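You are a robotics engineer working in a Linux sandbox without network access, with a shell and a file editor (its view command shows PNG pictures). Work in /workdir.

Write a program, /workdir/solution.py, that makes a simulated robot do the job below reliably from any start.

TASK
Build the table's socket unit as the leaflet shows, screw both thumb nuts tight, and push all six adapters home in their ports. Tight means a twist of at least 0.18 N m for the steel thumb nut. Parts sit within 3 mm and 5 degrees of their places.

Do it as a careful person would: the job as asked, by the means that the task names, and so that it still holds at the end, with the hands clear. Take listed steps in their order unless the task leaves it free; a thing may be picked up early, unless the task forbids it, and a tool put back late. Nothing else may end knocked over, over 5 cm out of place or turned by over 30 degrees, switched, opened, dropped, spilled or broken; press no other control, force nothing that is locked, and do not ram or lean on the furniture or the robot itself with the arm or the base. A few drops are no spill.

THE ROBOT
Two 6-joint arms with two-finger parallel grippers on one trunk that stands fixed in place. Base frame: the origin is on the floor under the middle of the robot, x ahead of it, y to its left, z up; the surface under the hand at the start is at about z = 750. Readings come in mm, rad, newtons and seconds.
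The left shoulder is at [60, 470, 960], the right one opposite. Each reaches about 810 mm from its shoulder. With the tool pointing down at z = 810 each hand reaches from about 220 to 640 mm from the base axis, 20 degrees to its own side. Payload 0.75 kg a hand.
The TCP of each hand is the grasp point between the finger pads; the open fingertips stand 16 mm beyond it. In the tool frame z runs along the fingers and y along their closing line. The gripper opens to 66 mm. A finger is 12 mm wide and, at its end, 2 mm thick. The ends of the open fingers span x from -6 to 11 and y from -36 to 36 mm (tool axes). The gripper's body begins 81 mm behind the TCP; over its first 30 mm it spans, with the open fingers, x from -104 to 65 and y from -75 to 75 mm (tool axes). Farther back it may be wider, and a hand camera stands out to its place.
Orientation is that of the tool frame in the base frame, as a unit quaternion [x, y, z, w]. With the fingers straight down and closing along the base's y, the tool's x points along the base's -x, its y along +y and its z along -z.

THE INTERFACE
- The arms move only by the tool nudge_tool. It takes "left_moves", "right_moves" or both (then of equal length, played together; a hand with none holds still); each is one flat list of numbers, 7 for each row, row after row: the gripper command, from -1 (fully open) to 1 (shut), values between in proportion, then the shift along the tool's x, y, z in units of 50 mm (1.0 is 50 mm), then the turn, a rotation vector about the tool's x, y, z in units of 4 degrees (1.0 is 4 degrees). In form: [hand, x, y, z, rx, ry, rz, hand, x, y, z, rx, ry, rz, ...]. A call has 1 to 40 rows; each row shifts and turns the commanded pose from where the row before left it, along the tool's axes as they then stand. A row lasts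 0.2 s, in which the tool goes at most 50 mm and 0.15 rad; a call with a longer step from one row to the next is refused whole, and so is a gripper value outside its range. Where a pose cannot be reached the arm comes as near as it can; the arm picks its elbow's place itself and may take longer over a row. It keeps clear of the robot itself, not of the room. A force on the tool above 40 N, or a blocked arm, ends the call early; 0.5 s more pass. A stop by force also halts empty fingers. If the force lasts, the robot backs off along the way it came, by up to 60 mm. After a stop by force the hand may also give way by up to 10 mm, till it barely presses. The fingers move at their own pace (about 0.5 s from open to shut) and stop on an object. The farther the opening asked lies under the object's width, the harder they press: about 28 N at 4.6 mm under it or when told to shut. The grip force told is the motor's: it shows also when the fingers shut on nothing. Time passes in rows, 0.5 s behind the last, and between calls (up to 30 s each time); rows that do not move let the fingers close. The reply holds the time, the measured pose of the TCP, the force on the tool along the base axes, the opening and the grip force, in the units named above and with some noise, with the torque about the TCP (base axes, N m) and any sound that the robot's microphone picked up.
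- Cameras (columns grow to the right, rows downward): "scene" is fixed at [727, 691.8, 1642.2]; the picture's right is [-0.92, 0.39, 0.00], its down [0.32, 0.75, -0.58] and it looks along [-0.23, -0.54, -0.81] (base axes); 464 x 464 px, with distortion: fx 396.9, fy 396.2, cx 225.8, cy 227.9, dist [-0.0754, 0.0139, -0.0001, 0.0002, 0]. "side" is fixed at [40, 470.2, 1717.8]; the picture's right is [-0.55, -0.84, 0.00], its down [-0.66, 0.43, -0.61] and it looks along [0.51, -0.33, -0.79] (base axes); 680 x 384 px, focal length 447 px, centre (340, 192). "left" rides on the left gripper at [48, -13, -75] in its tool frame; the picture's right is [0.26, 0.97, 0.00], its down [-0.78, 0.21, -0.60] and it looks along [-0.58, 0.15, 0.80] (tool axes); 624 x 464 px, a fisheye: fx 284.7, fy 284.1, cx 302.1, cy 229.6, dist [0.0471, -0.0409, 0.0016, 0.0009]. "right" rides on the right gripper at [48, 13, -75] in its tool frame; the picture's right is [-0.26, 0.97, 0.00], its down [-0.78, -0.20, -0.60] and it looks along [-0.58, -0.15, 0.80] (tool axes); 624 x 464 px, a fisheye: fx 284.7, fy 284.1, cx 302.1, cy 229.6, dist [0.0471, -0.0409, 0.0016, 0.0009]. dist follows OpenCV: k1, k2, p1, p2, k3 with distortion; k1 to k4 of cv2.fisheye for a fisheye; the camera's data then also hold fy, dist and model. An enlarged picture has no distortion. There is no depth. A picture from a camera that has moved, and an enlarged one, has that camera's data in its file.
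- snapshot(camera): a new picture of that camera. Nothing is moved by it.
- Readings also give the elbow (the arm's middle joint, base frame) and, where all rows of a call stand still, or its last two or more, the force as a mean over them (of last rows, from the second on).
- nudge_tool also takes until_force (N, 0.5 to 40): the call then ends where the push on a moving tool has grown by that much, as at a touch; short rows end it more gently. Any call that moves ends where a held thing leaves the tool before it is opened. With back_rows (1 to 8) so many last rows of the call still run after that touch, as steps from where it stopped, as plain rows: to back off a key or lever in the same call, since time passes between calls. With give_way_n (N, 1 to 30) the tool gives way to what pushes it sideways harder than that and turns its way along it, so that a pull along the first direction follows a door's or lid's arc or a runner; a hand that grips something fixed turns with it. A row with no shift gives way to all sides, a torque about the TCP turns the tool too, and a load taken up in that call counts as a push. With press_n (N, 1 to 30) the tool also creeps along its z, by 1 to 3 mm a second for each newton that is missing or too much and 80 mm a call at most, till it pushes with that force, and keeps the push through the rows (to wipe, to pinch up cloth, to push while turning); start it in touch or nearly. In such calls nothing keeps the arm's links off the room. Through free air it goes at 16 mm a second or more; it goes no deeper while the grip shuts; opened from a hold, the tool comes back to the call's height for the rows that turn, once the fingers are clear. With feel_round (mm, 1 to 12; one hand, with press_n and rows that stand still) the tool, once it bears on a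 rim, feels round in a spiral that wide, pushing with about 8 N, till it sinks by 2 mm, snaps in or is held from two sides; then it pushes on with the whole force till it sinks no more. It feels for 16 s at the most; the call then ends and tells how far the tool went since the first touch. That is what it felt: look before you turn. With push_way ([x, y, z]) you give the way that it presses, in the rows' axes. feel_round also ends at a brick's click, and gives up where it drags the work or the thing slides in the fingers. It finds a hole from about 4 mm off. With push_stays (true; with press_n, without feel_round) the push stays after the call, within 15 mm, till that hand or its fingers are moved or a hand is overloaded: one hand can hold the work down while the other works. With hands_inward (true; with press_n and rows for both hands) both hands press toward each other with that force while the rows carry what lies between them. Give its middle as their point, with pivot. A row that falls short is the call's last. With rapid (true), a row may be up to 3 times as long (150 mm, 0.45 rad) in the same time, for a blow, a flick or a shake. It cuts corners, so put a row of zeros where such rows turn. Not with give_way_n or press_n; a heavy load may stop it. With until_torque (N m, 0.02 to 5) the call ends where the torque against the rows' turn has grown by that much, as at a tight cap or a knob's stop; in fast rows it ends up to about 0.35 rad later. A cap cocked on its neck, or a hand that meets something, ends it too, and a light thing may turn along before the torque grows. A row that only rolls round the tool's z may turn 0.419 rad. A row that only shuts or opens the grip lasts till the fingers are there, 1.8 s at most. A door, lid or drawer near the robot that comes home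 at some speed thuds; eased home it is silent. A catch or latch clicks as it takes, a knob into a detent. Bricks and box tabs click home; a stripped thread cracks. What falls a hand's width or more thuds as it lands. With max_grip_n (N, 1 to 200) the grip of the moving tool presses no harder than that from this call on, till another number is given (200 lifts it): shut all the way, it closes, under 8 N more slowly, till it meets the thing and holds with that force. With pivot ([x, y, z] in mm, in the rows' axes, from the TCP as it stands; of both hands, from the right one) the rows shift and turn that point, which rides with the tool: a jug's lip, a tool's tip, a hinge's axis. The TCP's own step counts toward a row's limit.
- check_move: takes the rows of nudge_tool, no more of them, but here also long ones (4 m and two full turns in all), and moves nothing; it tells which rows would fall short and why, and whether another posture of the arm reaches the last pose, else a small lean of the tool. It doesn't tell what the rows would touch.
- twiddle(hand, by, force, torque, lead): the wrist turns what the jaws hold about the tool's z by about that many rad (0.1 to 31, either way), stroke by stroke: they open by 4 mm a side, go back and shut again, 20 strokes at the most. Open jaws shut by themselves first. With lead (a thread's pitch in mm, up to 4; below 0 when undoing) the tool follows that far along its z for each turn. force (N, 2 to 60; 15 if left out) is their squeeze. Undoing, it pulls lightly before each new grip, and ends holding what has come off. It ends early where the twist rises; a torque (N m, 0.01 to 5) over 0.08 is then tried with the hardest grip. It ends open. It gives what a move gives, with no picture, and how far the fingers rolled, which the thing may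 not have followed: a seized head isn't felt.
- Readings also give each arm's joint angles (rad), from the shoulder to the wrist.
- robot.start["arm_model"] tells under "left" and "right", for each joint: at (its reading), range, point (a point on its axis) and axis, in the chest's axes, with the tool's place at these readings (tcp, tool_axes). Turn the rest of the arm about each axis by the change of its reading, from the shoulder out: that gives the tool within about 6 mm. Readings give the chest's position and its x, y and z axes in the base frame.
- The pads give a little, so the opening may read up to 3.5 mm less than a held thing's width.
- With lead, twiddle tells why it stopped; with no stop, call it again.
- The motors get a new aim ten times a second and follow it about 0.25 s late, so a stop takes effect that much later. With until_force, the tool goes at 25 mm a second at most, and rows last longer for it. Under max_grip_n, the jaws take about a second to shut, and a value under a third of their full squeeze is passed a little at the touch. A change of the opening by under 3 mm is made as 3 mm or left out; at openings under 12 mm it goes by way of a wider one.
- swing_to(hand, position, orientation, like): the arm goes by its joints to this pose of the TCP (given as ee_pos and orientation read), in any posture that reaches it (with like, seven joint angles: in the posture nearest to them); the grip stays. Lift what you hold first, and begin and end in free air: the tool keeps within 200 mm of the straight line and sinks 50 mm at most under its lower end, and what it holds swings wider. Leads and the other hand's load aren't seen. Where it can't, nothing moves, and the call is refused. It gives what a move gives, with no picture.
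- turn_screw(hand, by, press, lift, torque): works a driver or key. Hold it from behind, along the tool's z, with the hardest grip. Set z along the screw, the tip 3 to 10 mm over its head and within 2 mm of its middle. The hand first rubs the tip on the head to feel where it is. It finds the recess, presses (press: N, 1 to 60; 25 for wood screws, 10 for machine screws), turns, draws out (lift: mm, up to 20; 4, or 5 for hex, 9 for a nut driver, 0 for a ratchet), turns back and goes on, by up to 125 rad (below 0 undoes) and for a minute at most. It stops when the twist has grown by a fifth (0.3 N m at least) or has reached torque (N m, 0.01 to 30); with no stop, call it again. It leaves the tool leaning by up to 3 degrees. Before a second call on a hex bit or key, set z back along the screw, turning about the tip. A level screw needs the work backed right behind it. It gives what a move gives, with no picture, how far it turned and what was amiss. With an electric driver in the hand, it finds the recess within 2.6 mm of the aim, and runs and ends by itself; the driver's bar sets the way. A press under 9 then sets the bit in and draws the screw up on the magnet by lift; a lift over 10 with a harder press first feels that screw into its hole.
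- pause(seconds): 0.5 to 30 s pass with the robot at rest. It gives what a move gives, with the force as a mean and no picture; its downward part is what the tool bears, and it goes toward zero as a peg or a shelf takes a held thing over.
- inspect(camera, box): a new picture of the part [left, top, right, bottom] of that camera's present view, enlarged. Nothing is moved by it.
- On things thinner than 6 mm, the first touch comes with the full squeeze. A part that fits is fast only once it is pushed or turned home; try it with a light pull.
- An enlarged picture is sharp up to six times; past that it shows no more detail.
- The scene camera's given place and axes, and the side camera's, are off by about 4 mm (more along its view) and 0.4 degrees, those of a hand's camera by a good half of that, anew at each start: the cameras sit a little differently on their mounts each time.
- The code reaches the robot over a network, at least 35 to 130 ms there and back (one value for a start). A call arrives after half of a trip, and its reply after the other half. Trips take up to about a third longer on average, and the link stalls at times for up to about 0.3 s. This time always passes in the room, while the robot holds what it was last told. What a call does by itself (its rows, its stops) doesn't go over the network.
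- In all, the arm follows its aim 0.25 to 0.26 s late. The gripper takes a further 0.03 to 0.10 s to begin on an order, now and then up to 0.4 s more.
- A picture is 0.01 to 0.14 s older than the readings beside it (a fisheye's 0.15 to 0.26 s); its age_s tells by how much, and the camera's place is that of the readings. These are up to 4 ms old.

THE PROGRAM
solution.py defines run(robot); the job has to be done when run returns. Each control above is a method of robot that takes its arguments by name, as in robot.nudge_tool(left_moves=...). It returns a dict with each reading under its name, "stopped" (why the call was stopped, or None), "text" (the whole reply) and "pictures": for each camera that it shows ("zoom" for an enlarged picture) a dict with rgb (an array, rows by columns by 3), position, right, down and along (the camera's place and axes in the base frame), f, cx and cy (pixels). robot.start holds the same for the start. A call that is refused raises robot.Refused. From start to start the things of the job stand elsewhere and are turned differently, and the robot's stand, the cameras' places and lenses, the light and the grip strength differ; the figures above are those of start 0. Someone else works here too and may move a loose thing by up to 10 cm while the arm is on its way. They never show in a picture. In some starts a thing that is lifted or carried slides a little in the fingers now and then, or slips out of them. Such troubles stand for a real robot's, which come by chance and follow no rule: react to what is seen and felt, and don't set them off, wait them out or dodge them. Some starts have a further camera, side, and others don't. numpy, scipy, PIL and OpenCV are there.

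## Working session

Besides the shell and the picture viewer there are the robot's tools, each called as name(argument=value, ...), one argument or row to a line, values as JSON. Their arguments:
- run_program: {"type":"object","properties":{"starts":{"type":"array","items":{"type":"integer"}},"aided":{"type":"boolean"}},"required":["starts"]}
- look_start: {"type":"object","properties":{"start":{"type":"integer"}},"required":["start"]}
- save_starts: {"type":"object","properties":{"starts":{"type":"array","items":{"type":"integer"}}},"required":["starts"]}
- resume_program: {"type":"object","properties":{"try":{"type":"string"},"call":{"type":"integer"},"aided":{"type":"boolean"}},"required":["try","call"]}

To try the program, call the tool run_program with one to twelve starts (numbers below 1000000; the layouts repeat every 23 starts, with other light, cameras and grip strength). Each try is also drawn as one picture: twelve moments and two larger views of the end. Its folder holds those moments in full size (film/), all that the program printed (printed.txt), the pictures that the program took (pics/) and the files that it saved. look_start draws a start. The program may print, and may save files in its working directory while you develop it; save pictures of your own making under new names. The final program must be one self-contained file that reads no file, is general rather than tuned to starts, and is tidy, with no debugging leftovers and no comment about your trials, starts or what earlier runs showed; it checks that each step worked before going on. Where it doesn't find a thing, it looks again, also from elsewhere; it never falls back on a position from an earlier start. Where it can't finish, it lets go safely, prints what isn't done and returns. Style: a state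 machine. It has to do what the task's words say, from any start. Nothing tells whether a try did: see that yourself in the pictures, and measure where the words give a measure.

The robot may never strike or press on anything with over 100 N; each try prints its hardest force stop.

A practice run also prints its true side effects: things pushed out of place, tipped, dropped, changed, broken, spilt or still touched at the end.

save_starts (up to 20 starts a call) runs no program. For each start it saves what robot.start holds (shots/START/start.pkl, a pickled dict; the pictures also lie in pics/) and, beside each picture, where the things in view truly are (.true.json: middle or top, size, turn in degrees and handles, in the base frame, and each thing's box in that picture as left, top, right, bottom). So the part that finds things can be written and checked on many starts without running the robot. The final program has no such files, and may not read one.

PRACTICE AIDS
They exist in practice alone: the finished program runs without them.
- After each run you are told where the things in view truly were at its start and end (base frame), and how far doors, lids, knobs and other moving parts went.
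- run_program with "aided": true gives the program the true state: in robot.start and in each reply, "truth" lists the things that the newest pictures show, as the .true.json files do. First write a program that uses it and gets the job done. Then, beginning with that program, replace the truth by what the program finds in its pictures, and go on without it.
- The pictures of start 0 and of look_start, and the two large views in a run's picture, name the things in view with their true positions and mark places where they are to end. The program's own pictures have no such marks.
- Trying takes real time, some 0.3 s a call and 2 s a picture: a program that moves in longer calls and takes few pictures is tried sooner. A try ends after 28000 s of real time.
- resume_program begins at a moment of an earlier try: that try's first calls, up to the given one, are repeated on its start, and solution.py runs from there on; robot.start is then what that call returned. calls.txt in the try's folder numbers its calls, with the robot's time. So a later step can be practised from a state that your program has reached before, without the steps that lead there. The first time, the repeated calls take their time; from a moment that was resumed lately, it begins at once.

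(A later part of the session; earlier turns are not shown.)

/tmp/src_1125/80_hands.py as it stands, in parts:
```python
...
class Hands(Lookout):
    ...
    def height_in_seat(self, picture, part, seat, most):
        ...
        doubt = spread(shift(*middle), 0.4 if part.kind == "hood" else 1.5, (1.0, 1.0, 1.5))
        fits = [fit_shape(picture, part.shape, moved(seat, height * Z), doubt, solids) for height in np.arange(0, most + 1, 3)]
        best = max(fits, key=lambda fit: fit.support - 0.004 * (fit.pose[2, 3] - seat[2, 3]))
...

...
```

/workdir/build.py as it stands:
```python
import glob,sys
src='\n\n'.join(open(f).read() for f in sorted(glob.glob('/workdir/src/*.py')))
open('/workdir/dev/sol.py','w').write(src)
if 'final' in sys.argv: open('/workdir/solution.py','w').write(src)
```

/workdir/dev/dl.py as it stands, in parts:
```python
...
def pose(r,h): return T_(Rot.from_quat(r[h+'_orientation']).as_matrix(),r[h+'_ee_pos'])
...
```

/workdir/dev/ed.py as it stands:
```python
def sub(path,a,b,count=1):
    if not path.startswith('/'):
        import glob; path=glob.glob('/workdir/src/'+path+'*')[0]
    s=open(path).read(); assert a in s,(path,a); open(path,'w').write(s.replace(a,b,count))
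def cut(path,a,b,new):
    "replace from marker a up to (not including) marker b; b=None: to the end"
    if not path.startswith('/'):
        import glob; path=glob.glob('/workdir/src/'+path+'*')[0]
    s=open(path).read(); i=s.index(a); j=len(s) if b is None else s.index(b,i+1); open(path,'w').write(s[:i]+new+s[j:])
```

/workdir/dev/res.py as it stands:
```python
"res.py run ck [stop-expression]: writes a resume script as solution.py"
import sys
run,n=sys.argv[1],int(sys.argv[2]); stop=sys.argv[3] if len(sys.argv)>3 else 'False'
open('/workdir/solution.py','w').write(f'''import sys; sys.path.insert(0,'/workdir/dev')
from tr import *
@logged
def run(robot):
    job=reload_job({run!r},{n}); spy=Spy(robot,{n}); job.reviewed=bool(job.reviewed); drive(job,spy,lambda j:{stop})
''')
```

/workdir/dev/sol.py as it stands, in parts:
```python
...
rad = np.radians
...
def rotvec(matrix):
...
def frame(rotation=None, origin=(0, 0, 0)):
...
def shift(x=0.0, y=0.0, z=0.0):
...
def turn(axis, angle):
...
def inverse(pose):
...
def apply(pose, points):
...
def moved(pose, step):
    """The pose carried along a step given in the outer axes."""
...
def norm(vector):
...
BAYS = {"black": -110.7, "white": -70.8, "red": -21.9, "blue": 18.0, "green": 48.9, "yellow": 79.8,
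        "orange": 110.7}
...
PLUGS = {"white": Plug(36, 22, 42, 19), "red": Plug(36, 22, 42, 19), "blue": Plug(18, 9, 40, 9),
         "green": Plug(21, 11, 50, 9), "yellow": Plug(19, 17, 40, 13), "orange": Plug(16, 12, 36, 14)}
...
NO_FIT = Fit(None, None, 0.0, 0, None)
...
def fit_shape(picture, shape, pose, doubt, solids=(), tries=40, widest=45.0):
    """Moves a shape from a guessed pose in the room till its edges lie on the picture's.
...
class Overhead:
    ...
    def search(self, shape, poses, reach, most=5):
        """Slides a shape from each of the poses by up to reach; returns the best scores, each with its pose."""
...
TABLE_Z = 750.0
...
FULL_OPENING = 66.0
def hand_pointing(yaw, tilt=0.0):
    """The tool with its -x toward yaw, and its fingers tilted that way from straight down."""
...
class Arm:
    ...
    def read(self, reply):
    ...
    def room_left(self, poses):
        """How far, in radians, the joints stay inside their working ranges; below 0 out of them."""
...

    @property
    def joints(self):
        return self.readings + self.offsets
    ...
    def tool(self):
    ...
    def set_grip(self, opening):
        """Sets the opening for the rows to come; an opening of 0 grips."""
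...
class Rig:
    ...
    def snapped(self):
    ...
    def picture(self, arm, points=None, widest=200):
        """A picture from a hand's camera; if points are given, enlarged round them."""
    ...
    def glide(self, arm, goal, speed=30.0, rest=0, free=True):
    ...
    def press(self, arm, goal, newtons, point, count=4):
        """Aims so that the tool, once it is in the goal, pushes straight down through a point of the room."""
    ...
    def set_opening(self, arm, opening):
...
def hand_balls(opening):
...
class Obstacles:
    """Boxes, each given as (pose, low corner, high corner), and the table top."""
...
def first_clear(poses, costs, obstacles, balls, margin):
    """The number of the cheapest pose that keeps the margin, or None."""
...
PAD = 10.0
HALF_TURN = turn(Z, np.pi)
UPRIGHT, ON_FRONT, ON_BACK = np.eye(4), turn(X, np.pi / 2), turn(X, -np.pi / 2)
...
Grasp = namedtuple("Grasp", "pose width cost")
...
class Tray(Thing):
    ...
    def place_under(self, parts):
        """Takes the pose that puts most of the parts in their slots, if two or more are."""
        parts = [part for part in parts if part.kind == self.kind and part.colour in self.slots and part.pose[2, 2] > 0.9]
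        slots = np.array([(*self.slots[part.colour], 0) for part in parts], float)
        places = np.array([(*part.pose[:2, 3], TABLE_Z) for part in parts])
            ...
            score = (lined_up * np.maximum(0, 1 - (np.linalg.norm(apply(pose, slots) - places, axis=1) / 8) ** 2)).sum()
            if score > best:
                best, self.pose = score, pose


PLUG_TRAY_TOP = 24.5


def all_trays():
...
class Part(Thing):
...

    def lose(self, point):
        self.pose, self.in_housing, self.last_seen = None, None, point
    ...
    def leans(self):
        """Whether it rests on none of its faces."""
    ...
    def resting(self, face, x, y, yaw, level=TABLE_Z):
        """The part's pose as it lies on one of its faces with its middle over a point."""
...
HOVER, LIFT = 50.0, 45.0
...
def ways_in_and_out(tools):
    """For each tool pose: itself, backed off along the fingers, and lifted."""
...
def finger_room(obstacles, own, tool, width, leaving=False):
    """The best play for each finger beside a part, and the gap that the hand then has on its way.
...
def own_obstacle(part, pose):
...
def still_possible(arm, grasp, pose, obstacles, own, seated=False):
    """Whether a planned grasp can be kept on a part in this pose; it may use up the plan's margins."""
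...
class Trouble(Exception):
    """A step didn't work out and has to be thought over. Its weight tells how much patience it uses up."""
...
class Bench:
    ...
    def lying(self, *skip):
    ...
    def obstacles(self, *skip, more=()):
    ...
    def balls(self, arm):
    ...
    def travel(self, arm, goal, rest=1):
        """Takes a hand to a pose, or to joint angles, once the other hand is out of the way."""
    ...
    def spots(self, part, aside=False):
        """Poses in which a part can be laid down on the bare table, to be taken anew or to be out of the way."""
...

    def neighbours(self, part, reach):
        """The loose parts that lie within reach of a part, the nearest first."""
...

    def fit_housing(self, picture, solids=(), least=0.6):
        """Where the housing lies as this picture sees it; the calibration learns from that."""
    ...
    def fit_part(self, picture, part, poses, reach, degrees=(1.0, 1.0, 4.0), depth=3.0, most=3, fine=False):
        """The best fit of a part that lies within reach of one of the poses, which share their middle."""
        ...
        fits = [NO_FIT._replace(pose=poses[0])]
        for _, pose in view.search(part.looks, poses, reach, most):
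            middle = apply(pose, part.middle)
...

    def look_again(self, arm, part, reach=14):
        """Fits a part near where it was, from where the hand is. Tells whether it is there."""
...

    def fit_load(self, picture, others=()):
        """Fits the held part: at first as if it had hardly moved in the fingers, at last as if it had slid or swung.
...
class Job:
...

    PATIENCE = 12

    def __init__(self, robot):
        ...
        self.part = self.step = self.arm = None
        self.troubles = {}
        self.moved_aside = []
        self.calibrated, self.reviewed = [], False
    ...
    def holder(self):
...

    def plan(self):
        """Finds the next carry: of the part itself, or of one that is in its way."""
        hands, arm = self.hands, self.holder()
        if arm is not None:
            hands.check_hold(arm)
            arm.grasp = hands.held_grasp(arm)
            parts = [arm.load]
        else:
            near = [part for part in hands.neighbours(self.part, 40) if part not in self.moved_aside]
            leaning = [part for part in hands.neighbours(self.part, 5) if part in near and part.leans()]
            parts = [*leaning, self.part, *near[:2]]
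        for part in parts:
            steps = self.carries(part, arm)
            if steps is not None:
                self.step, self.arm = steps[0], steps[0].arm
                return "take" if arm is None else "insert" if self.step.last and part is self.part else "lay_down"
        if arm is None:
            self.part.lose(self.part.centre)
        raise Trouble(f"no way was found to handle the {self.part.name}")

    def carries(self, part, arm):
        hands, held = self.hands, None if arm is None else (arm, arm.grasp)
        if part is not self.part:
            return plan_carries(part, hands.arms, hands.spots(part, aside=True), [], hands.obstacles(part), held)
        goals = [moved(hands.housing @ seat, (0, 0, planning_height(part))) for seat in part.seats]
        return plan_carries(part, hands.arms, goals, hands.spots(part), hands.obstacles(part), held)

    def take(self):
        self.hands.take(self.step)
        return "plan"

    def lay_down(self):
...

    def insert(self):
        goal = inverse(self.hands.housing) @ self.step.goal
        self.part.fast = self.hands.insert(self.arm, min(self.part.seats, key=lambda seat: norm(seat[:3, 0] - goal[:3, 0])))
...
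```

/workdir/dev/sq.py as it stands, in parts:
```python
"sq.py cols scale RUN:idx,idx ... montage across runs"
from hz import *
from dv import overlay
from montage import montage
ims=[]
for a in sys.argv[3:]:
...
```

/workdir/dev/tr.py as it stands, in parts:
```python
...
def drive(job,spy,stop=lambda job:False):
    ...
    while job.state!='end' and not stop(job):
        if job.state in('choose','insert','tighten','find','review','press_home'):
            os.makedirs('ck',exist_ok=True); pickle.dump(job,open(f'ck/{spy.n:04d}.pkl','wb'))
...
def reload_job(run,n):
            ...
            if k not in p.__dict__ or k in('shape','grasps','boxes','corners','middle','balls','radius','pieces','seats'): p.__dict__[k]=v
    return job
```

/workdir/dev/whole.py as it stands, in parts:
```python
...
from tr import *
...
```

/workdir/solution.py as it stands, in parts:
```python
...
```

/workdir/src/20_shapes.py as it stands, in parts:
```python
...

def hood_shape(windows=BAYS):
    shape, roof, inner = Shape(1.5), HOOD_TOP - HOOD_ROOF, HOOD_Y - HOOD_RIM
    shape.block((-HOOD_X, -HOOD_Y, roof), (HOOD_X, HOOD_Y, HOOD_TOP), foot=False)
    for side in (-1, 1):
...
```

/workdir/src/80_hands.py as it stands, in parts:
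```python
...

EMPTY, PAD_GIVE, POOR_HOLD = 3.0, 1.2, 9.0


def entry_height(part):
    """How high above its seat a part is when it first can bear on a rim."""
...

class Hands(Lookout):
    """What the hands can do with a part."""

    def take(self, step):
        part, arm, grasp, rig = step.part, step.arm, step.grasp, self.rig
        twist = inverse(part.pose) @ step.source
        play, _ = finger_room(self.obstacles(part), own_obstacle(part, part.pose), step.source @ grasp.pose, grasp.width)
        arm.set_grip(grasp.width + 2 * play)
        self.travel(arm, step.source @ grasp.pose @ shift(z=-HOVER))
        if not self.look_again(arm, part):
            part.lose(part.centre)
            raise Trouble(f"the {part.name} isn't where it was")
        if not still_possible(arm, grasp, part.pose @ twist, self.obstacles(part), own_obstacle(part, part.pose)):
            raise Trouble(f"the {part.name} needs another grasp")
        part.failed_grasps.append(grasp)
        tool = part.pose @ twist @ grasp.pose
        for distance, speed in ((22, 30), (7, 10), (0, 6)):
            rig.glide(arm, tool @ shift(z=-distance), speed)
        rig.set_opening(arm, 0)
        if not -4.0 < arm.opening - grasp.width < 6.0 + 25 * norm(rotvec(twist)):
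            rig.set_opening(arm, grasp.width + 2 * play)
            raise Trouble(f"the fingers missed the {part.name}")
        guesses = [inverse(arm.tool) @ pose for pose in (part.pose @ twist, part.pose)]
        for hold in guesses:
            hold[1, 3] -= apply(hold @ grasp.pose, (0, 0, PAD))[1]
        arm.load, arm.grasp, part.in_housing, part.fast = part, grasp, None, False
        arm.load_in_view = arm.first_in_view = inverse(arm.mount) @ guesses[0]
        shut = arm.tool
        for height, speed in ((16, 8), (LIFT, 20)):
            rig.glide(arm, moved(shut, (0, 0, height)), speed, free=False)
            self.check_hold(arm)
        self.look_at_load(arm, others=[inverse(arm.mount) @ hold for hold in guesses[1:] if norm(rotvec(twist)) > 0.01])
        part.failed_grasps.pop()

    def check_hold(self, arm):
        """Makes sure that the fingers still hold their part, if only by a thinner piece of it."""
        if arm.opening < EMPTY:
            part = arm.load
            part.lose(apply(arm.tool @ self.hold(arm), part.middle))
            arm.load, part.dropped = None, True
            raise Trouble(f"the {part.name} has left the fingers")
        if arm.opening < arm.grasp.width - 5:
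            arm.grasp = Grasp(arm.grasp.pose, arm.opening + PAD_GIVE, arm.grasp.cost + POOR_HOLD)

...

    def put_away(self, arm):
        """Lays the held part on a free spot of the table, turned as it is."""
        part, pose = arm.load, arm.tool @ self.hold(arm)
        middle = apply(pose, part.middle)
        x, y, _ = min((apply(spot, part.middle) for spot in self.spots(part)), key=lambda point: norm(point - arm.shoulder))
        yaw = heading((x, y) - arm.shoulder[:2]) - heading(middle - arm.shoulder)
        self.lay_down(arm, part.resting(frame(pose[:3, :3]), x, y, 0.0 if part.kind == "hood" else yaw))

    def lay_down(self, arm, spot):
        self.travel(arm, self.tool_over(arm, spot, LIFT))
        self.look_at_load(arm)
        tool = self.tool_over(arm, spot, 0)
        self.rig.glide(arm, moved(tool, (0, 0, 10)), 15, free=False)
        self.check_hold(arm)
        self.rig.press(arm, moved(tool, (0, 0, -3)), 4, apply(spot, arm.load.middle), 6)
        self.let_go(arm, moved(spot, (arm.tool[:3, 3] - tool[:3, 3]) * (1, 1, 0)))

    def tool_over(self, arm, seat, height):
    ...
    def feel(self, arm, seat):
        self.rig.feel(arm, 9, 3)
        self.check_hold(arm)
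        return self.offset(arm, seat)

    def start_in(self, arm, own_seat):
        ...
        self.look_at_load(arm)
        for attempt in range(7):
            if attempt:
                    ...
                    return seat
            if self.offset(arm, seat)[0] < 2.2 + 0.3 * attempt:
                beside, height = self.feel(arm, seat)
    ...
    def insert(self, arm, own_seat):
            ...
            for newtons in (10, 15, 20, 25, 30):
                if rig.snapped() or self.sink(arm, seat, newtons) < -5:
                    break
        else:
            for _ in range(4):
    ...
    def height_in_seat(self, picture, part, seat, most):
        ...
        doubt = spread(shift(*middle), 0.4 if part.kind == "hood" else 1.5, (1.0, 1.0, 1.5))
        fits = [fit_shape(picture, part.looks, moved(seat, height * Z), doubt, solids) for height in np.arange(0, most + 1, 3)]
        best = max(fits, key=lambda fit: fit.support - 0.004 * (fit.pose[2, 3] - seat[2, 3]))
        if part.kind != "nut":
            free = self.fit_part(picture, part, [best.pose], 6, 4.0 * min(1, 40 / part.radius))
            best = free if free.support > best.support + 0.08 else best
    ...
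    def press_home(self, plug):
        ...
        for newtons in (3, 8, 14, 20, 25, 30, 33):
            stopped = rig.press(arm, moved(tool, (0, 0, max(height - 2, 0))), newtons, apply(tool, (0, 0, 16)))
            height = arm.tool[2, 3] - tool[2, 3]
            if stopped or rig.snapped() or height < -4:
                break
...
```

```bash
cd /workdir/dev; sed -n 418,462p ../runs/030_start99/log.txt | cut -c1-170; python3 sq.py 3 0.5 030_start99:156,157,158 030_start97:138,139 030_start94:141
```

```text
 648.4     press 4 rel [ 0.  -0.1  0.1] r[-0.06  0.04  0.01] F [-17.  12.   6.]
 648.4     #154 load sup 0.79 n 155 change [ 0.4 -0.4 -0.2] r[-0.61 -0.07  0.48] w 58.5 TRUE socket hood [515.0, 0.0, 783.0] y-90.0 t0
 648.4     #155 housing None
 648.4     seat rel [-0.4 -0.3  0.1] r[ 0.72 -0.03 -0.1 ]
 653.1 [454] CHECK grey hood 
 660.2   near grey hood
 660.2     #156 housing [-0.3  0.6  0.5] r[ 0.08  0.11 -0.01]
 660.2     #157 grey hood sup 0.71 n 587 moved [-7.03  1.32  4.91] [0.9 2.2 0.3] TRUE socket hood [516.0, -1.0, 783.0] y-90.0 t0
 660.2     #157 height None TRUE socket hood [516.0, -1.0, 783.0] y-90.0 t0
 660.2   NOT IN PLACE grey hood
 660.2     #158 grey hood sup 0.73 n 537 moved [-5.04 -0.56  4.63] [0.9 2.2 0.5] TRUE socket hood [516.0, -1.0, 783.0] y-90.0 t0
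 660.2   TROUBLE the grey hood isn't in its place
 660.2 [459] RECOVER grey hood 
 660.2 [459] TAKE grey hood right w59 36L>35L to [523.   0.]
 665.2     #159 grey hood sup 0.83 n 224 moved [ 2.91  2.96 -4.89] [-0.9 -1.4 -0.3] TRUE socket hood [516.0, -1.0, 783.0] y-90.0 t0
 669.4     crept [ 0.4 -0.1  1. ] [-0.1 -0.1 -0.1] 
 670.9     shut 58.3 29.2
 673.6     #160 load sup 0.92 n 366 change [ 2.   0.1 -2. ] r[ 0.41 -0.21 -0.27] w 58.3 TRUE socket hood [514.0, -1.0, 818.0] y-90.0 t1
 673.6 [468] INSERT grey hood right w59 35L>35L to [523.   0.]
 675.3     #161 load sup 0.89 n 367 change [0. 0. 0.] r[ 0.01 -0.   -0.01] w 58.3 TRUE socket hood [516.0, 0.0, 822.0] y-90.0 t1
 677.9     crept [0.5 1.1 1. ] [ 0.3 -0.2 -0.1] rel [-1.9  2.3 35.6] r[ 0.23  0.3  -0.25]
 677.9     #162 load sup 0.92 n 366 change [-0.  0. -0.] r[-0.05 -0.01 -0.  ] w 58.3 TRUE socket hood [519.0, 3.0, 818.0] y-90.0 t1
 677.9     #163 housing None
 677.9     seat rel [-1.3  0.5 35.6] r[ 0.2   0.31 -0.06]
 679.5     crept [-1.   0.4 -0.1] [ 0.3 -0.1  0.2] rel [-0.5 -1.  30.5] r[0.09 0.3  0.17]
 680.5     crept [-1.2  0.6 -0.1] [0.  0.2 0. ] rel [-0.6 -1.3 27.6] r[-0.21  0.05  0.  ]
 681.6     crept [-0.1  0.7 -0. ] [ 0.  -0.1 -0.1] rel [-0.7 -0.1 24.6] r[ 0.11  0.05 -0.08]
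 683.0     crept [0.1 1.2 1.9] [ 0.1 -0.1 -0. ] rel [-1.2  0.1 22.5] r[ 0.13  0.07 -0.  ]
 684.8     press 3 rel [-1.7  1.2 22.1] r[ 0.33  0.28 -0.15] F [-9. -7.  8.]
 692.9       ! nudge_tool the right tool went since the first touch: [-3.3, -4.1, -11.1] | stopped in row 2 (right hand): it sank and bears again, or is held from two sid
 692.9     feel rel [ 1.9 -2.3 11.1] r[0.35 1.09 0.58] F [ 2.  2. 10.]
 695.4     press 4 rel [ 0.4 -1.1 10.9] r[0.   0.19 0.74] F [-17. -16.  14.]
 704.2       ! nudge_tool the right tool went since the first touch: [-1.9, -1.3, -11.2] | stopped in row 2 (right hand): it sank and bears again, or is held from two sid
 704.2     feel rel [ 1.6 -3.1 -0.1] r[ 0.12  0.94 -0.16] F [-1. -2. 10.]
 706.8     press 4 rel [ 0.3 -1.9 -0.2] r[-0.18  0.19  0.15] F [-19. -16.  10.]
 706.8     #164 load sup 0.71 n 138 change [ 0.1  0.  -0.2] r[-0.53  0.32  0.22] w 58.3 TRUE socket hood [516.0, 1.0, 783.0] y-90.0 t0
 706.8     #165 housing None
 706.8     seat rel [ 0.5 -2.1 -0.1] r[-0.74 -0.12  0.27]
 712.2 [491] CHECK grey hood 
 719.8   near grey hood
 719.8     #166 housing [ 0.1 -0.1  0.2] r[ 0.01 -0.01 -0.01]
 719.8     #167 grey hood sup 0.62 n 735 moved [-8.9   0.23  5.19] [ 0.1 -4.9  0. ] TRUE socket hood [516.0, 1.0, 783.0] y-90.0 t0
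 719.8     #167 height -0.2 TRUE socket hood [516.0, 1.0, 783.0] y-90.0 t0
 719.8 [495] TAKE right nut right w26 0H>0H to [ 520. -144.]
 730.2     #168 right nut sup 0.80 n 93 moved [-0.21  1.34  0.94] [ -0.1   0.5 -11.2] TRUE steel thumb nut [420.0, -340.0, 766.0] y-90.0 t0
```

View /workdir/v/m.png

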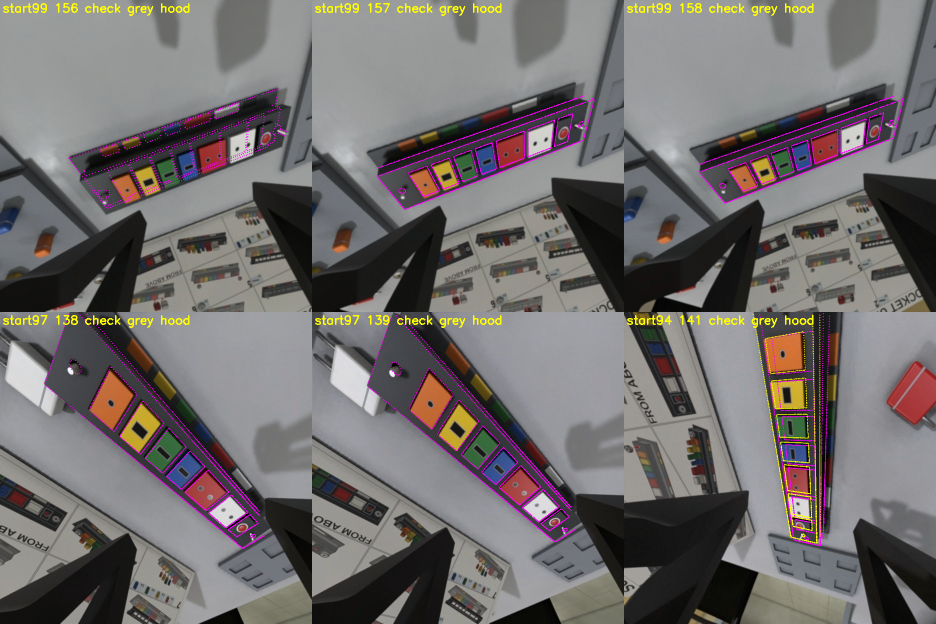

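```bash
cd /workdir/dev; cat > /tmp/e2.py <<'EOF'
import sys; sys.path.insert(0,'/workdir/dev')
from ed import *
cut('55','''    @property
    def looks(self):''','''    def lose(self, point):''','')
sub('70',"view.search(part.looks,","view.search(part.shape,")
sub('70',"fit_shape(picture, part.looks,","fit_shape(picture, part.shape,")
sub('80',"fit_shape(picture, part.looks, moved(seat, height * Z), doubt, solids) for height in np.arange(0, most + 1, 3)]",
 "fit_shape(picture, part.seated_shape, moved(seat, height * Z), doubt, solids)\n                for height in np.arange(0, most + 1, 3)]")
sub('80','''        if part.kind != "nut":
            free = self.fit_part(picture, part, [best.pose], 6, 4.0 * min(1, 40 / part.radius))''','''        if part.kind in ("module", "plug"):
            free = self.fit_part(picture, part, [best.pose], 6, 4.0)''')
sub('20','''def hood_shape(windows=BAYS):
''','''def hood_shape(windows=BAYS):
    """In its seat the hood shows no windows, as the modules fill them."""
''')
# G: parts that lie against a seat
cut('70','    def neighbours(self, part, reach):','    def fit_housing(','''    def neighbours(self, part, pose, reach):
        """The loose parts that lie within reach of a part in this pose, the nearest first."""
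        own = Obstacles([(pose, low, high) for low, high in part.boxes], table=False)
        gaps = {other: own.gaps(other.pose, other.balls, reach)[0] for other in self.lying(part) if other.in_housing is None}
        return sorted((other for other in gaps if gaps[other] < reach), key=gaps.get)

''')
# D
cut('70','    def look_again(self, arm, part, reach=14):','    def fit_load(','''    def look_again(self, arm, part):
        """Fits a part near where it was, from where the hand is. Tells whether it is there."""
        angles, good, least = ((0, -2, 2), 0.82, 0.72) if part.kind == "hood" else ((0, -10, 10), 0.65, 0.5)
        poses, best = [part.turned(part.pose, Z, rad(angle)) for angle in angles], NO_FIT
        for reach in (14, 35):
            corners = part.middle + (1 + reach / part.radius) * (part.corners - part.middle)
            fit = self.fit_part(self.rig.picture(arm, apply(part.pose, corners)), part, poses, reach)
            if fit.support > best.support + 0.08 and (reach < 20 or fit.support > good):
                best = fit
            if best.support > good:
                break
        if best.support > least:
            part.pose = best.pose
        return best.support > least

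''')
# A: tray snap
sub('55','''            if score > best:
                best, self.pose = score, pose
''','''            if score > best:
                best, self.pose = score, pose
        for part, slot in zip(parts, slots):
            if self.pose is not None and self.kind == "plug" and norm((part.pose[:3, 3] - apply(self.pose, slot))[:2]) < 6:
                if abs(part.pose[:3, 0] @ self.pose[:3, 0]) < 0.3:
                    part.pose = part.pose @ QUARTER_TURN
''')
sub('55','''        """Takes the pose that puts most of the parts in their slots, if two or more are."""''','''        """Takes the pose that puts most of the parts in their slots, if two or more are.

        A plug that was taken to stand crosswise in its slot is set right."""''')
sub('55',"HALF_TURN = turn(Z, np.pi)","QUARTER_TURN, HALF_TURN = turn(Z, np.pi / 2), turn(Z, np.pi)")
# C, A in take
cut('80','    def take(self, step):','    def check_hold(','''    def take(self, step):
        part, arm, grasp, rig = step.part, step.arm, step.grasp, self.rig
        twist = inverse(part.pose) @ step.source
        play, _ = finger_room(self.obstacles(part), own_obstacle(part, part.pose), step.source @ grasp.pose, grasp.width)
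        opening = min(grasp.width + 2 * play, FULL_OPENING)
        arm.set_grip(opening)
        self.travel(arm, step.source @ grasp.pose @ shift(z=-HOVER))
        if not self.look_again(arm, part):
            part.lose(part.centre)
            raise Trouble(f"the {part.name} isn't where it was")
        if not still_possible(arm, grasp, part.pose @ twist, self.obstacles(part), own_obstacle(part, part.pose)):
            raise Trouble(f"the {part.name} needs another grasp")
        part.failed_grasps.append(grasp)
        if not self.reach_round(arm, part.pose @ twist @ grasp.pose, (opening - grasp.width) / 2):
            raise Trouble(f"the fingers didn't get round the {part.name}")
        rig.set_opening(arm, 0)
        if not -4.0 < arm.opening - grasp.width < 6.0 + 25 * norm(rotvec(twist)):
            rig.set_opening(arm, min(opening, arm.opening + 8) if part.kind == "hood" else opening)
            raise Trouble(f"the fingers missed the {part.name}")
        guesses = [inverse(arm.tool) @ pose for pose in (part.pose @ twist, part.pose)]
        for hold in guesses:
            hold[1, 3] -= apply(hold @ grasp.pose, (0, 0, PAD))[1]
        arm.load, arm.grasp, part.in_housing, part.fast = part, grasp, None, False
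        arm.load_in_view = arm.first_in_view = inverse(arm.mount) @ guesses[0]
        shut = arm.tool
        for height, speed in ((16, 8), (LIFT, 20)):
            rig.glide(arm, moved(shut, (0, 0, height)), speed, free=False)
            self.check_hold(arm)
        if held_crosswise(part, grasp, arm.opening):
            arm.grasp = Grasp(inverse(QUARTER_TURN) @ grasp.pose, arm.opening + PAD_GIVE, grasp.cost)
            guesses = [hold @ QUARTER_TURN for hold in guesses]
            arm.load_in_view = arm.first_in_view = inverse(arm.mount) @ guesses[0]
        self.look_at_load(arm, others=[inverse(arm.mount) @ hold for hold in guesses[1:] if norm(rotvec(twist)) > 0.01])
        part.failed_grasps.pop()

    def reach_round(self, arm, tool, play):
        """Brings the open fingers round a part, lining them up first if they have little play. Tells if they got there."""
        self.rig.glide(arm, tool @ shift(z=-22), 30)
        for distance in (20, 18.5):
            if abs((inverse(tool) @ arm.tool)[1, 3]) > 0.3 * play:
                self.rig.glide(arm, tool @ shift(z=-distance), 3)
        for distance, speed in ((7, 10), (0, 6)):
            self.rig.glide(arm, tool @ shift(z=-distance), speed)
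        return (inverse(tool) @ arm.tool)[2, 3] > -6

''')
sub('80','''class Hands(Lookout):''','''def held_crosswise(part, grasp, opening):
    """Whether the opening tells that the fingers hold a plug by its other pair of sides."""
    if part.kind != "plug" or grasp.width not in PLUGS[part.colour][:2]:
        return False
    other = sum(PLUGS[part.colour][:2]) - grasp.width
    return abs(opening + PAD_GIVE - other) < min(abs(opening + PAD_GIVE - grasp.width) - 0.6, 1.0)


class Hands(Lookout):''')
# B
cut('80','    def put_away(self, arm):','    def lay_down(','''    def put_away(self, arm):
        """Leaves the held part on a free spot of the table, as nearly on a face as the hand can, to be found anew."""
        part, hold = arm.load, self.hold(arm)
        points = {tuple(np.round(apply(spot, part.middle)[:2])) for spot in self.spots(part)}
        poses = np.array([part.resting(turned @ frame(hold[:3, :3]), x, y, 0.0, TABLE_Z + drop)
                          for turned in HAND_TURNS for x, y in points for drop in (0, 6)])
        tools, rise = poses @ inverse(hold), np.tile((0, 0.3), len(poses) // 2)
        level = np.abs(poses[:, 2, 1]) if part.kind == "plug" else poses[:, 2, 2]
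        room = arm.room_left(ways_in_and_out(tools)).min(1)
        costs = np.where(room > 0, 2 * np.arccos(np.clip(level, -1, 1)) + 0.5 * np.exp(-np.abs(room) / 0.1) + rise, np.inf)
        index = first_clear(shift(z=3) @ tools, costs, self.obstacles(), self.balls(arm), 2.0)
        if index is None:
            raise Trouble(f"there is nowhere to put the {part.name}", 4)
        self.lay_down(arm, poses[index])
        part.lose(part.centre)

''')
sub('80','''EMPTY, PAD_GIVE, POOR_HOLD = 3.0, 1.2, 9.0
''','''EMPTY, PAD_GIVE, POOR_HOLD = 3.0, 1.2, 9.0
HAND_TURNS = [hand_pointing(rad(yaw), rad(tilt)) @ turn(X, rad(lean)) for yaw in range(0, 360, 15)
              for tilt in range(-60, 61, 10) for lean in range(-45, 46, 15) if np.cos(rad(tilt)) * np.cos(rad(lean)) > 0.49]
''')
sub('80',"for attempt in range(7):","for attempt in range(4):")
sub('80',"if self.offset(arm, seat)[0] < 2.2 + 0.3 * attempt:","if self.offset(arm, seat)[0] < 2.2 + 0.5 * attempt:")
sub('80','''        self.rig.feel(arm, 9, 3)
        self.check_hold(arm)
''','''        self.rig.feel(arm, 9, 3)
        self.check_hold(arm)
        arm.first_in_view = arm.load_in_view
''')
# F
sub('80','''                if rig.snapped() or self.sink(arm, seat, newtons) < -5:
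                    break
''','''                if rig.snapped():
                    self.push(arm, seat, self.offset(arm, seat)[1] - 1, newtons)
                    break
                if self.sink(arm, seat, newtons) < -5:
                    break
''')
sub('80','''            stopped = rig.press(arm, moved(tool, (0, 0, max(height - 2, 0))), newtons, apply(tool, (0, 0, 16)))
            height = arm.tool[2, 3] - tool[2, 3]
            if stopped or rig.snapped() or height < -4:''','''            last = rig.snapped()
            stopped = rig.press(arm, moved(tool, (0, 0, max(height - 2, 0))), newtons, apply(tool, (0, 0, 16)))
            height = arm.tool[2, 3] - tool[2, 3]
            if stopped or last or height < -4:''')
# job
cut('90','    def plan(self):','    def carries(','''    def plan(self):
        """Finds the next carry: of the part itself, or of one that is in its way."""
        hands, arm = self.hands, self.holder()
        if arm is not None:
            hands.check_hold(arm)
            arm.grasp = hands.held_grasp(arm)
        for part in self.candidates() if arm is None else [arm.load]:
            steps = self.carries(part, arm)
            if steps is not None:
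                self.step, self.arm = steps[0], steps[0].arm
                if arm is None:
                    return "take"
                if not self.step.last or part is not self.part:
                    return "lay_down"
                if self.tries < self.TRIES_A_HOLD:
                    return "insert"
        if arm is not None:
            return "put_away"
        self.part.lose(self.part.centre)
        raise Trouble(f"no way was found to handle the {self.part.name}")

    def candidates(self):
        """The parts to take next: those that lean on this one or lie by its seat, itself, or else its neighbours."""
        part, hands = self.part, self.hands
        by_seat = hands.neighbours(part, hands.housing @ part.seats[0], 4)
        leaning = [other for other in hands.neighbours(part, part.pose, 5) if other.leans()]
        near = [other for other in hands.neighbours(part, part.pose, 40) if other not in self.moved_aside]
        return [other for other in by_seat + leaning if other not in self.moved_aside] + [part] + near[:2]

''')
sub('90','''        self.hands.take(self.step)
        return "plan"
''','''        self.tries = 0
        self.hands.take(self.step)
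        return "plan"
''')
sub('90','''    def insert(self):
''','''    def put_away(self):
        part = self.holder().load
        self.hands.put_away(self.holder())
        raise Trouble(f"the {part.name} couldn't be fitted as it was held")

    def insert(self):
        self.tries += 1
''')
sub('90',"    PATIENCE = 12\n","    PATIENCE, TRIES_A_HOLD = 12, 2\n")
sub('90',"        self.troubles = {}\n","        self.troubles, self.tries = {}, 0\n")
EOF
python3 /tmp/e2.py; cd ..; python3 build.py; grep -n "opening\b" src/80_hands.py | head -30; grep -h " shut " runs/030*/log.txt | awk '{print $3}' | sort -n | uniq -c | awk '{printf "%s×%s ",$2,$1}'
```

```text
20:def held_crosswise(part, grasp, opening):
21:    """Whether the opening tells that the fingers hold a plug by its other pair of sides."""
25:    return abs(opening + PAD_GIVE - other) < min(abs(opening + PAD_GIVE - grasp.width) - 0.6, 1.0)
35:        opening = min(grasp.width + 2 * play, FULL_OPENING)
36:        arm.set_grip(opening)
44:        if not self.reach_round(arm, part.pose @ twist @ grasp.pose, (opening - grasp.width) / 2):
46:        rig.set_opening(arm, 0)
47:        if not -4.0 < arm.opening - grasp.width < 6.0 + 25 * norm(rotvec(twist)):
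48:            rig.set_opening(arm, min(opening, arm.opening + 8) if part.kind == "hood" else opening)
59:        if held_crosswise(part, grasp, arm.opening):
60:            arm.grasp = Grasp(inverse(QUARTER_TURN) @ grasp.pose, arm.opening + PAD_GIVE, grasp.cost)
78:        if arm.opening < EMPTY:
83:        if arm.opening < arm.grasp.width - 5:
84:            arm.grasp = Grasp(arm.grasp.pose, arm.opening + PAD_GIVE, arm.grasp.cost + POOR_HOLD)
109:        rig.set_opening(arm, arm.opening + 1 + 2 * play)
125:        elif self.obstacles().gaps(arm.tool, hand_balls(arm.opening))[0] < 15:
0.0×3 4.2×1 4.5×1 4.6×2 5.0×1 5.1×1 7.4×1 7.7×1 7.8×6 7.9×3 8.1×1 8.2×2 8.4×4 8.5×1 8.6×1 9.1×1 9.8×2 9.9×6 10.0×2 10.7×1 10.8×3 10.9×3 11.0×1 15.6×1 15.7×1 15.8×3 15.9×2 16.0×1 18.1×1 21.8×2 22.1×1 24.0×3 24.1×152 24.2×109 24.3×91 24.4×47 24.5×46 24.6×26 24.7×5 24.8×106 24.9×63 25.0×2 25.7×2 25.8×7 25.9×9 26.0×3 34.6×2 34.7×1 34.8×4 34.9×8 35.0×6 35.1×1 35.5×1 38.1×2 38.2×1 38.3×1 39.7×1 39.8×1 40.0×1 40.8×1 40.9×6 41.0×1 41.6×1 42.1×1 43.7×6 43.8×13 43.9×22 44.0×25 44.1×3 44.2×16 44.3×1 44.4×1 46.5×1 47.4×1 58.0×1 58.1×2 58.2×1 58.3×2 58.4×3 58.5×4 58.6×1 59.7×1 59.8×1 60.2×1 
```

```bash
cd /workdir/dev; python3 - <<'EOF'
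from ed import *
sub('/workdir/dev/tr.py',"    return job\n","""    job.__dict__.setdefault('tries',0)
    for a in b.arms:
        if 'first_in_view' not in a.__dict__: a.first_in_view=a.load_in_view
    return job
""")
sub('/workdir/dev/tr.py',"if job.state in('choose','insert',","if job.state in('choose','put_away','insert',")
EOF
grep -n "INSERT yellow plug\|TAKE yellow plug" ../runs/030_start96/log.txt | head -4; grep -n "no way was\|INSERT green plug\|shifted" ../runs/030_start94/log.txt | head -5
cat > pa.py <<'EOF'
"put_away pose choice offline: pa.py run:ck ..."
from tr import *
import time
for a in sys.argv[1:]:
    run,n=a.split(':'); job=reload_job(run,int(n)); b=job.hands; arm=job.holder(); part=arm.load
    def ld(arm,pose):
        T=pose@inverse(b.hold(arm)); part.pose=pose
        print(a,part.name,arm.name,'pose',pose[:3,3].round(),'z-row',pose[2,:3].round(2),'slope %.0f'%np.degrees(np.arccos(-T[2,2])),'low %.1f'%apply(pose,part.corners)[:,2].min(),'hand gap %.1f'%b.obstacles().gaps(T,hand_balls(arm.opening))[0],'room %.2f'%arm.room_left(T))
    b.lay_down=ld; t=time.time(); b.put_away(arm); print('   %.1fs'%(time.time()-t))
EOF
python3 - <<'EOF'
import re,glob,os
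out=[]
for run in ('030_start96','030_start94','030_start100'):
    L=open(f'/workdir/runs/{run}/log.txt').read(); seen=set()
    for m in re.finditer(r'\[(\d+)\] INSERT (\w+ \w+)',L):
        if m.group(2) not in seen and (run[-1]=='0' or m.group(2) in('yellow plug','green plug')): seen.add(m.group(2)); out.append(f'{run}:{m.group(1)}')
os.system('python3 pa.py '+' '.join(out))
EOF
```

```text
796:1811.7 [1058] TAKE yellow plug right w17 15L>15L to [ 559. -184.]
801:1824.2 [1067] INSERT yellow plug right w17 17L>17L to [ 559. -184.]
898:2060.5 [1169] INSERT yellow plug right w17 16L>16L to [ 558. -185.]
994:2295.1 [1270] INSERT yellow plug right w17 18L>18L to [ 558. -184.]
714:1491.9 [899] INSERT green plug right w11 45L>45L to [512.  50.]
784:1642.8   TROUBLE the green plug has shifted in the fingers
787:1644.7   TROUBLE no way was found to handle the green plug
790:1644.7   TROUBLE no way was found to handle the green plug
793:1644.7   TROUBLE no way was found to handle the green plug
030_start96:1036 green plug right pose [ 327. -242.  759.] z-row [-0.19 -0.71  0.68] slope 45 low 750.0 hand gap 15.2 room 0.61
   0.5s
030_start96:1067 yellow plug right pose [ 334. -231.  762.] z-row [-0.19  0.74  0.65] slope 45 low 750.0 hand gap 12.3 room 0.61
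   0.6s
030_start94:899 green plug right pose [ 299. -203.  760.] z-row [-0.51 -0.71  0.48] slope 45 low 750.0 hand gap 12.1 room 0.58
   0.6s
030_start100:95 black module left pose [298. 225. 752.] z-row [-0.02  0.08  1.  ] slope 30 low 750.0 hand gap 19.9 room 0.66
   0.6s
030_start100:137 white module left pose [293. 227. 752.] z-row [0.08 0.   1.  ] slope 20 low 750.0 hand gap 19.6 room 0.70
   0.6s
030_start100:168 red module left pose [293. 223. 752.] z-row [ 0.07 -0.    1.  ] slope 30 low 750.0 hand gap 19.1 room 0.67
   0.6s
030_start100:200 blue module left pose [321.  98. 751.] z-row [-0.08  0.    1.  ] slope 40 low 750.0 hand gap 6.2 room 0.59
   0.6s
030_start100:231 green module left pose [320. 103. 751.] z-row [0.08 0.   1.  ] slope 40 low 750.0 hand gap 30.0 room 0.63
   0.6s
030_start100:263 yellow module right pose [295. -98. 751.] z-row [-0.07  0.    1.  ] slope 10 low 750.0 hand gap 20.3 room 0.64
   0.6s
030_start100:313 orange module right pose [297. -99. 750.] z-row [ 0.   -0.01  1.  ] slope 10 low 750.0 hand gap 19.5 room 0.64
   0.6s
030_start100:374 grey hood right pose [295. 100. 756.] z-row [-0.  0.  1.] slope 30 low 756.0 hand gap 9.5 room 0.35
   0.7s
030_start100:406 right nut right pose [ 320. -100.  750.] z-row [-0. -0.  1.] slope 0 low 750.0 hand gap 3.2 room 0.58
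   0.6s
030_start100:583 left nut left pose [320. 100. 750.] z-row [0.   0.01 1.  ] slope nan low 750.0 hand gap 1.1 room 0.57
   0.6s
030_start100:757 white plug left pose [277. 215. 761.] z-row [ 0.  1. -0.] slope 40 low 750.0 hand gap -0.5 room 0.58
   0.7s
030_start100:791 red plug right pose [ 281. -243.  761.] z-row [-0.03  0.99  0.1 ] slope 40 low 750.0 hand gap 5.1 room 0.60
   0.6s
030_start100:821 blue plug right pose [ 280. -226.  759.] z-row [-0.3   0.71  0.64] slope 45 low 750.0 hand gap 13.3 room 0.57
   0.6s
030_start100:852 green plug right pose [ 260. -209.  759.] z-row [-0.25 -0.71  0.66] slope 45 low 750.0 hand gap 16.3 room 0.62
   0.6s
030_start100:896 yellow plug right pose [ 261. -214.  762.] z-row [-0.18 -0.71  0.68] slope 45 low 750.0 hand gap 12.7 room 0.62
   0.6s
030_start100:928 orange plug right pose [ 262. -215.  762.] z-row [-0.18 -0.71  0.68] slope 45 low 750.0 hand gap 13.9 room 0.61
   0.6s/workdir/dev/pa.py:8: RuntimeWarning: invalid value encountered in arccos
  print(a,part.name,arm.name,'pose',pose[:3,3].round(),'z-row',pose[2,:3].round(2),'slope %.0f'%np.degrees(np.arccos(-T[2,2])),'low %.1f'%apply(pose,part.corners)[:,2].min(),'hand gap %.1f'%b.obstacles().gaps(T,hand_balls(arm.opening))[0],'room %.2f'%arm.room_left(T))
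```

```bash
cd /workdir/dev; python3 - <<'EOF'
from ed import *
cut('80','        tools, rise = poses @ inverse(hold)','        index = first_clear(shift(z=3)','''        tools, drops = poses @ inverse(hold), np.tile((0, 0.3), len(poses) // 2)
        upright = np.clip(poses[:, 2, 2], -1, 1)
        askew = np.abs(np.arcsin(upright)) if part.kind == "plug" else np.arccos(upright)
        room = arm.room_left(ways_in_and_out(tools)).min(1)
        costs = np.where(room > 0, 2 * askew + np.abs(tools[:, 2, 1]) + 0.5 * np.exp(-np.abs(room) / 0.1) + drops, np.inf)
''')
EOF
cd ..; python3 build.py; cd dev; python3 pa.py 030_start96:1067 030_start94:899 030_start100:757 030_start100:821 030_start100:374 | grep -v "^   "; python3 res.py 030_start96 1067 "j.part.done"; sed -i 's/job.reviewed=bool(job.reviewed);/job.reviewed=bool(job.reviewed); job.tries=2; job.state="plan";/' ../solution.py; cat ../solution.py
```

```text
030_start96:1067 yellow plug right pose [ 309. -213.  763.] z-row [-0.84  0.04  0.55] slope 40 low 750.0 hand gap 13.6 room 0.63
030_start94:899 green plug right pose [ 273. -213.  760.] z-row [-1.    0.    0.08] slope 40 low 750.0 hand gap 1.6 room 0.59
030_start100:757 white plug left pose [277. 215. 761.] z-row [ 0.  1. -0.] slope 40 low 750.0 hand gap -0.5 room 0.58
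030_start100:821 blue plug right pose [ 304. -241.  760.] z-row [-0.91  0.    0.42] slope 40 low 750.0 hand gap 10.5 room 0.60
030_start100:374 grey hood right pose [295. 100. 756.] z-row [-0.  0.  1.] slope 30 low 756.0 hand gap 9.5 room 0.35
import sys; sys.path.insert(0,'/workdir/dev')
from tr import *
@logged
def run(robot):
    job=reload_job('030_start96',1067); spy=Spy(robot,1067); job.reviewed=bool(job.reviewed); job.tries=2; job.state="plan"; drive(job,spy,lambda j:j.part.done)
```

resume_program(
  try="030_start96",
  call=1067,
  aided=true,
)

```text
start 96: the program ran to its end; ended at 1896 s after 49 calls; force stops 0; side effects: none; picture: runs/031_start96/film.png
truly, at the start (base frame, mm): switch module middle [472.0, 45.0, 772.0], turned -88.0 degrees; mains module middle [470.0, 245.0, 776.0], turned -90.0 degrees; mains module middle [593.0, 317.0, 771.0], turned 93.0 degrees; data module middle [650.0, 260.0, 776.0], turned -90.0 degrees; video module middle [470.0, 150.0, 776.0], turned -90.0 degrees; network module middle [493.0, 318.0, 771.0], turned -14.0 degrees; audio module middle [650.0, 205.0, 776.0], turned -90.0 degrees; socket hood middle [669.0, -75.0, 760.0], turned -89.0 degrees; charger middle [435.0, -506.0, 761.0], turned 12.0 degrees; charger middle [423.0, -313.0, 766.0], turned -2.0 degrees; memory stick middle [550.0, -355.0, 790.0], turned -90.0 degrees; video receiver middle [605.0, -445.0, 795.0], turned -90.0 degrees; network adapter middle [655.0, -445.0, 788.0], turned -90.0 degrees; audio receiver middle [605.0, -355.0, 786.0], turned -90.0 degrees; steel thumb nut middle [428.0, -245.0, 758.0], turned 147.0 degrees; steel thumb nut middle [470.0, -440.0, 766.0], turned -90.0 degrees
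truly, at the end (base frame, mm): switch module middle [566.0, 10.0, 780.0], turned -90.0 degrees; mains module middle [566.0, -30.0, 779.0], turned -91.0 degrees; mains module middle [565.0, -79.0, 779.0], turned 90.0 degrees; data module middle [565.0, -118.0, 779.0], turned -90.0 degrees; video module middle [565.0, -149.0, 779.0], turned -90.0 degrees; network module middle [565.0, -180.0, 779.0], turned 90.0 degrees; audio module middle [564.0, -211.0, 779.0], turned -90.0 degrees; socket hood middle [565.0, -101.0, 783.0], turned -90.0 degrees; charger middle [566.0, -30.0, 812.0], turned 89.0 degrees; charger middle [565.0, -79.0, 812.0], turned 90.0 degrees; memory stick middle [565.0, -118.0, 816.0], turned -91.0 degrees; video receiver middle [566.0, -149.0, 821.0], turned -90.0 degrees; network adapter middle [565.0, -180.0, 813.0], turned -91.0 degrees; audio receiver middle [604.0, -355.0, 786.0], turned -90.0 degrees; steel thumb nut middle [565.0, -242.0, 801.0], turned 87.0 degrees; steel thumb nut middle [566.0, 42.0, 801.0], turned -169.0 degrees
```

```bash
cd /workdir; cut -c1-170 runs/031_start96/log.txt | grep -v crept
```

```text
   0.0 [1067] PUT_AWAY yellow plug 
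1829.8     #0 load sup 0.68 n 101 change [ 0.2  0.1 -0.3] r[-1.41 -0.03 -0.31] w 18.1 TRUE network adapter [323.0, -218.0, 818.0] y-136.0 t55
1833.7     press 4 at [ 308. -214.  757.] F [-7. -4.  5.]
1838.7   TROUBLE the yellow plug couldn't be fitted as it was held
1838.7 [1075] RECOVER yellow plug 
1838.7 [1075] FIND yellow plug 
1842.9     #2 yellow plug sup 0.35 n 105 moved [-2.12 -2.93 -1.31] [  0.1  -0.3 139.3] TRUE network adapter [325.0, -223.0, 758.0] y-130.0 t90
1842.9     #2 yellow plug sup 0.92 n 107 moved [-14.26  -7.56  -1.6 ] [ 0.1 -0.2 49.2] TRUE network adapter [325.0, -223.0, 758.0] y-130.0 t90
1842.9   identify yellow [ 321.08 -224.82] -> ['yellow plug']
1842.9   view right [ 386. -382. 1044.] missing []
1845.9   near yellow plug
1845.9     #3 yellow plug sup 0.33 n 104 moved [ 3.29  1.85 -1.48] [ -0.9  -0.3 139.4] TRUE network adapter [325.0, -223.0, 758.0] y-130.0 t90
1845.9     #3 yellow plug sup 0.92 n 110 moved [-15.4   -6.36  -1.3 ] [ 0.  -0.1 49.2] TRUE network adapter [325.0, -223.0, 758.0] y-130.0 t90
1845.9   identify yellow [ 322.33 -226.04] -> ['yellow plug']
1845.9 [1080] TAKE yellow plug right w19 30H>60L to [ 559. -184.]
1851.6     #4 yellow plug sup 0.96 n 108 moved [ 0.6  -0.26  0.35] [-0.6 -0.2  0. ] TRUE network adapter [325.0, -223.0, 758.0] y-130.0 t90
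1858.8     shut 17.9 31.1
1861.7     #5 load sup 0.91 n 98 change [ 0.7 -0.1  1.1] r[-0.15  0.08 -0.01] w 17.9 TRUE network adapter [326.0, -221.0, 805.0] y-130.0 t90
1861.7 [1091] INSERT yellow plug right w19 60L>60L to [ 559. -184.]
1867.9     #6 load sup 0.88 n 99 change [ 0.  -0.  -0.2] r[ 0.71 -0.2   0.28] w 17.9 TRUE network adapter [565.0, -177.0, 865.0] y-91.0 t1
1871.0     #7 load sup 0.88 n 99 change [-0.  -0.   0.2] r[-0.34  0.83  0.09] w 17.9 TRUE network adapter [565.0, -182.0, 841.0] y-90.0 t1
1871.0     #8 housing None
1871.0     seat rel [-1.7 -0.4 27.3] r[ 0.55 -0.27  0.42]
1878.6     press 3 rel [ 0.8  0.3 10.2] r[ 0.08 -0.07 -0.16] F [-7. -8.  7.]
1880.4     press 6 rel [1.2 0.1 9.1] r[ 0.17 -0.17 -0.1 ] F [-3. -4.  7.]
1882.3     press 9 rel [0.5 0.5 6.4] r[ 0.33  0.14 -0.01] F [-1. -2.  8.]
1884.1     press 10 rel [ 1.3 -0.2  4. ] r[-0.13  0.01  0.08] F [-7. -6. 15.]
1885.9     press 10 rel [ 1.3 -0.3  3.5] r[-0.13  0.22  0.22] F [-8. -6. 18.]
1887.8       ! nudge_tool heard: snap
1887.8     press 15 rel [ 1.1 -0.3 -0.6] r[ 0.01 -0.21 -0.03] F [-5. -5. 17.]
1889.6     press 20 rel [ 1.2 -0.6 -0.9] r[-0.15 -0.32  0.03] F [-2. -1. 24.]
1889.6     #9 load sup 0.85 n 88 change [-0.1  0.   0. ] r[-0.14 -0.34 -0.34] w 17.8 TRUE network adapter [565.0, -180.0, 813.0] y-91.0 t0
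1889.6     #10 housing [-0.1 -0.  -0.1] r[-0.05  0.04  0.04]
1889.6     seat rel [-0.3 -0.3 -0.6] r[-0.55 -0.06  0.14]
1895.3 [1114] CHECK yellow plug 
1895.3     #11 housing [-0.  -0.1  0.2] r[0.02 0.09 0.04]
1895.3     #12 yellow plug sup 0.90 n 77 moved [-0.08 -0.02  0.02] [-0.  -0.  -0.4] TRUE network adapter [565.0, -180.0, 813.0] y-91.0 t0
1895.3     #12 height -0.3 TRUE network adapter [565.0, -180.0, 813.0] y-91.0 t0
1895.3 [1116] stop choose
real 91 s
```

```bash
cd /workdir; cp dev/whole.py solution.py
```

```text
(no output)
```

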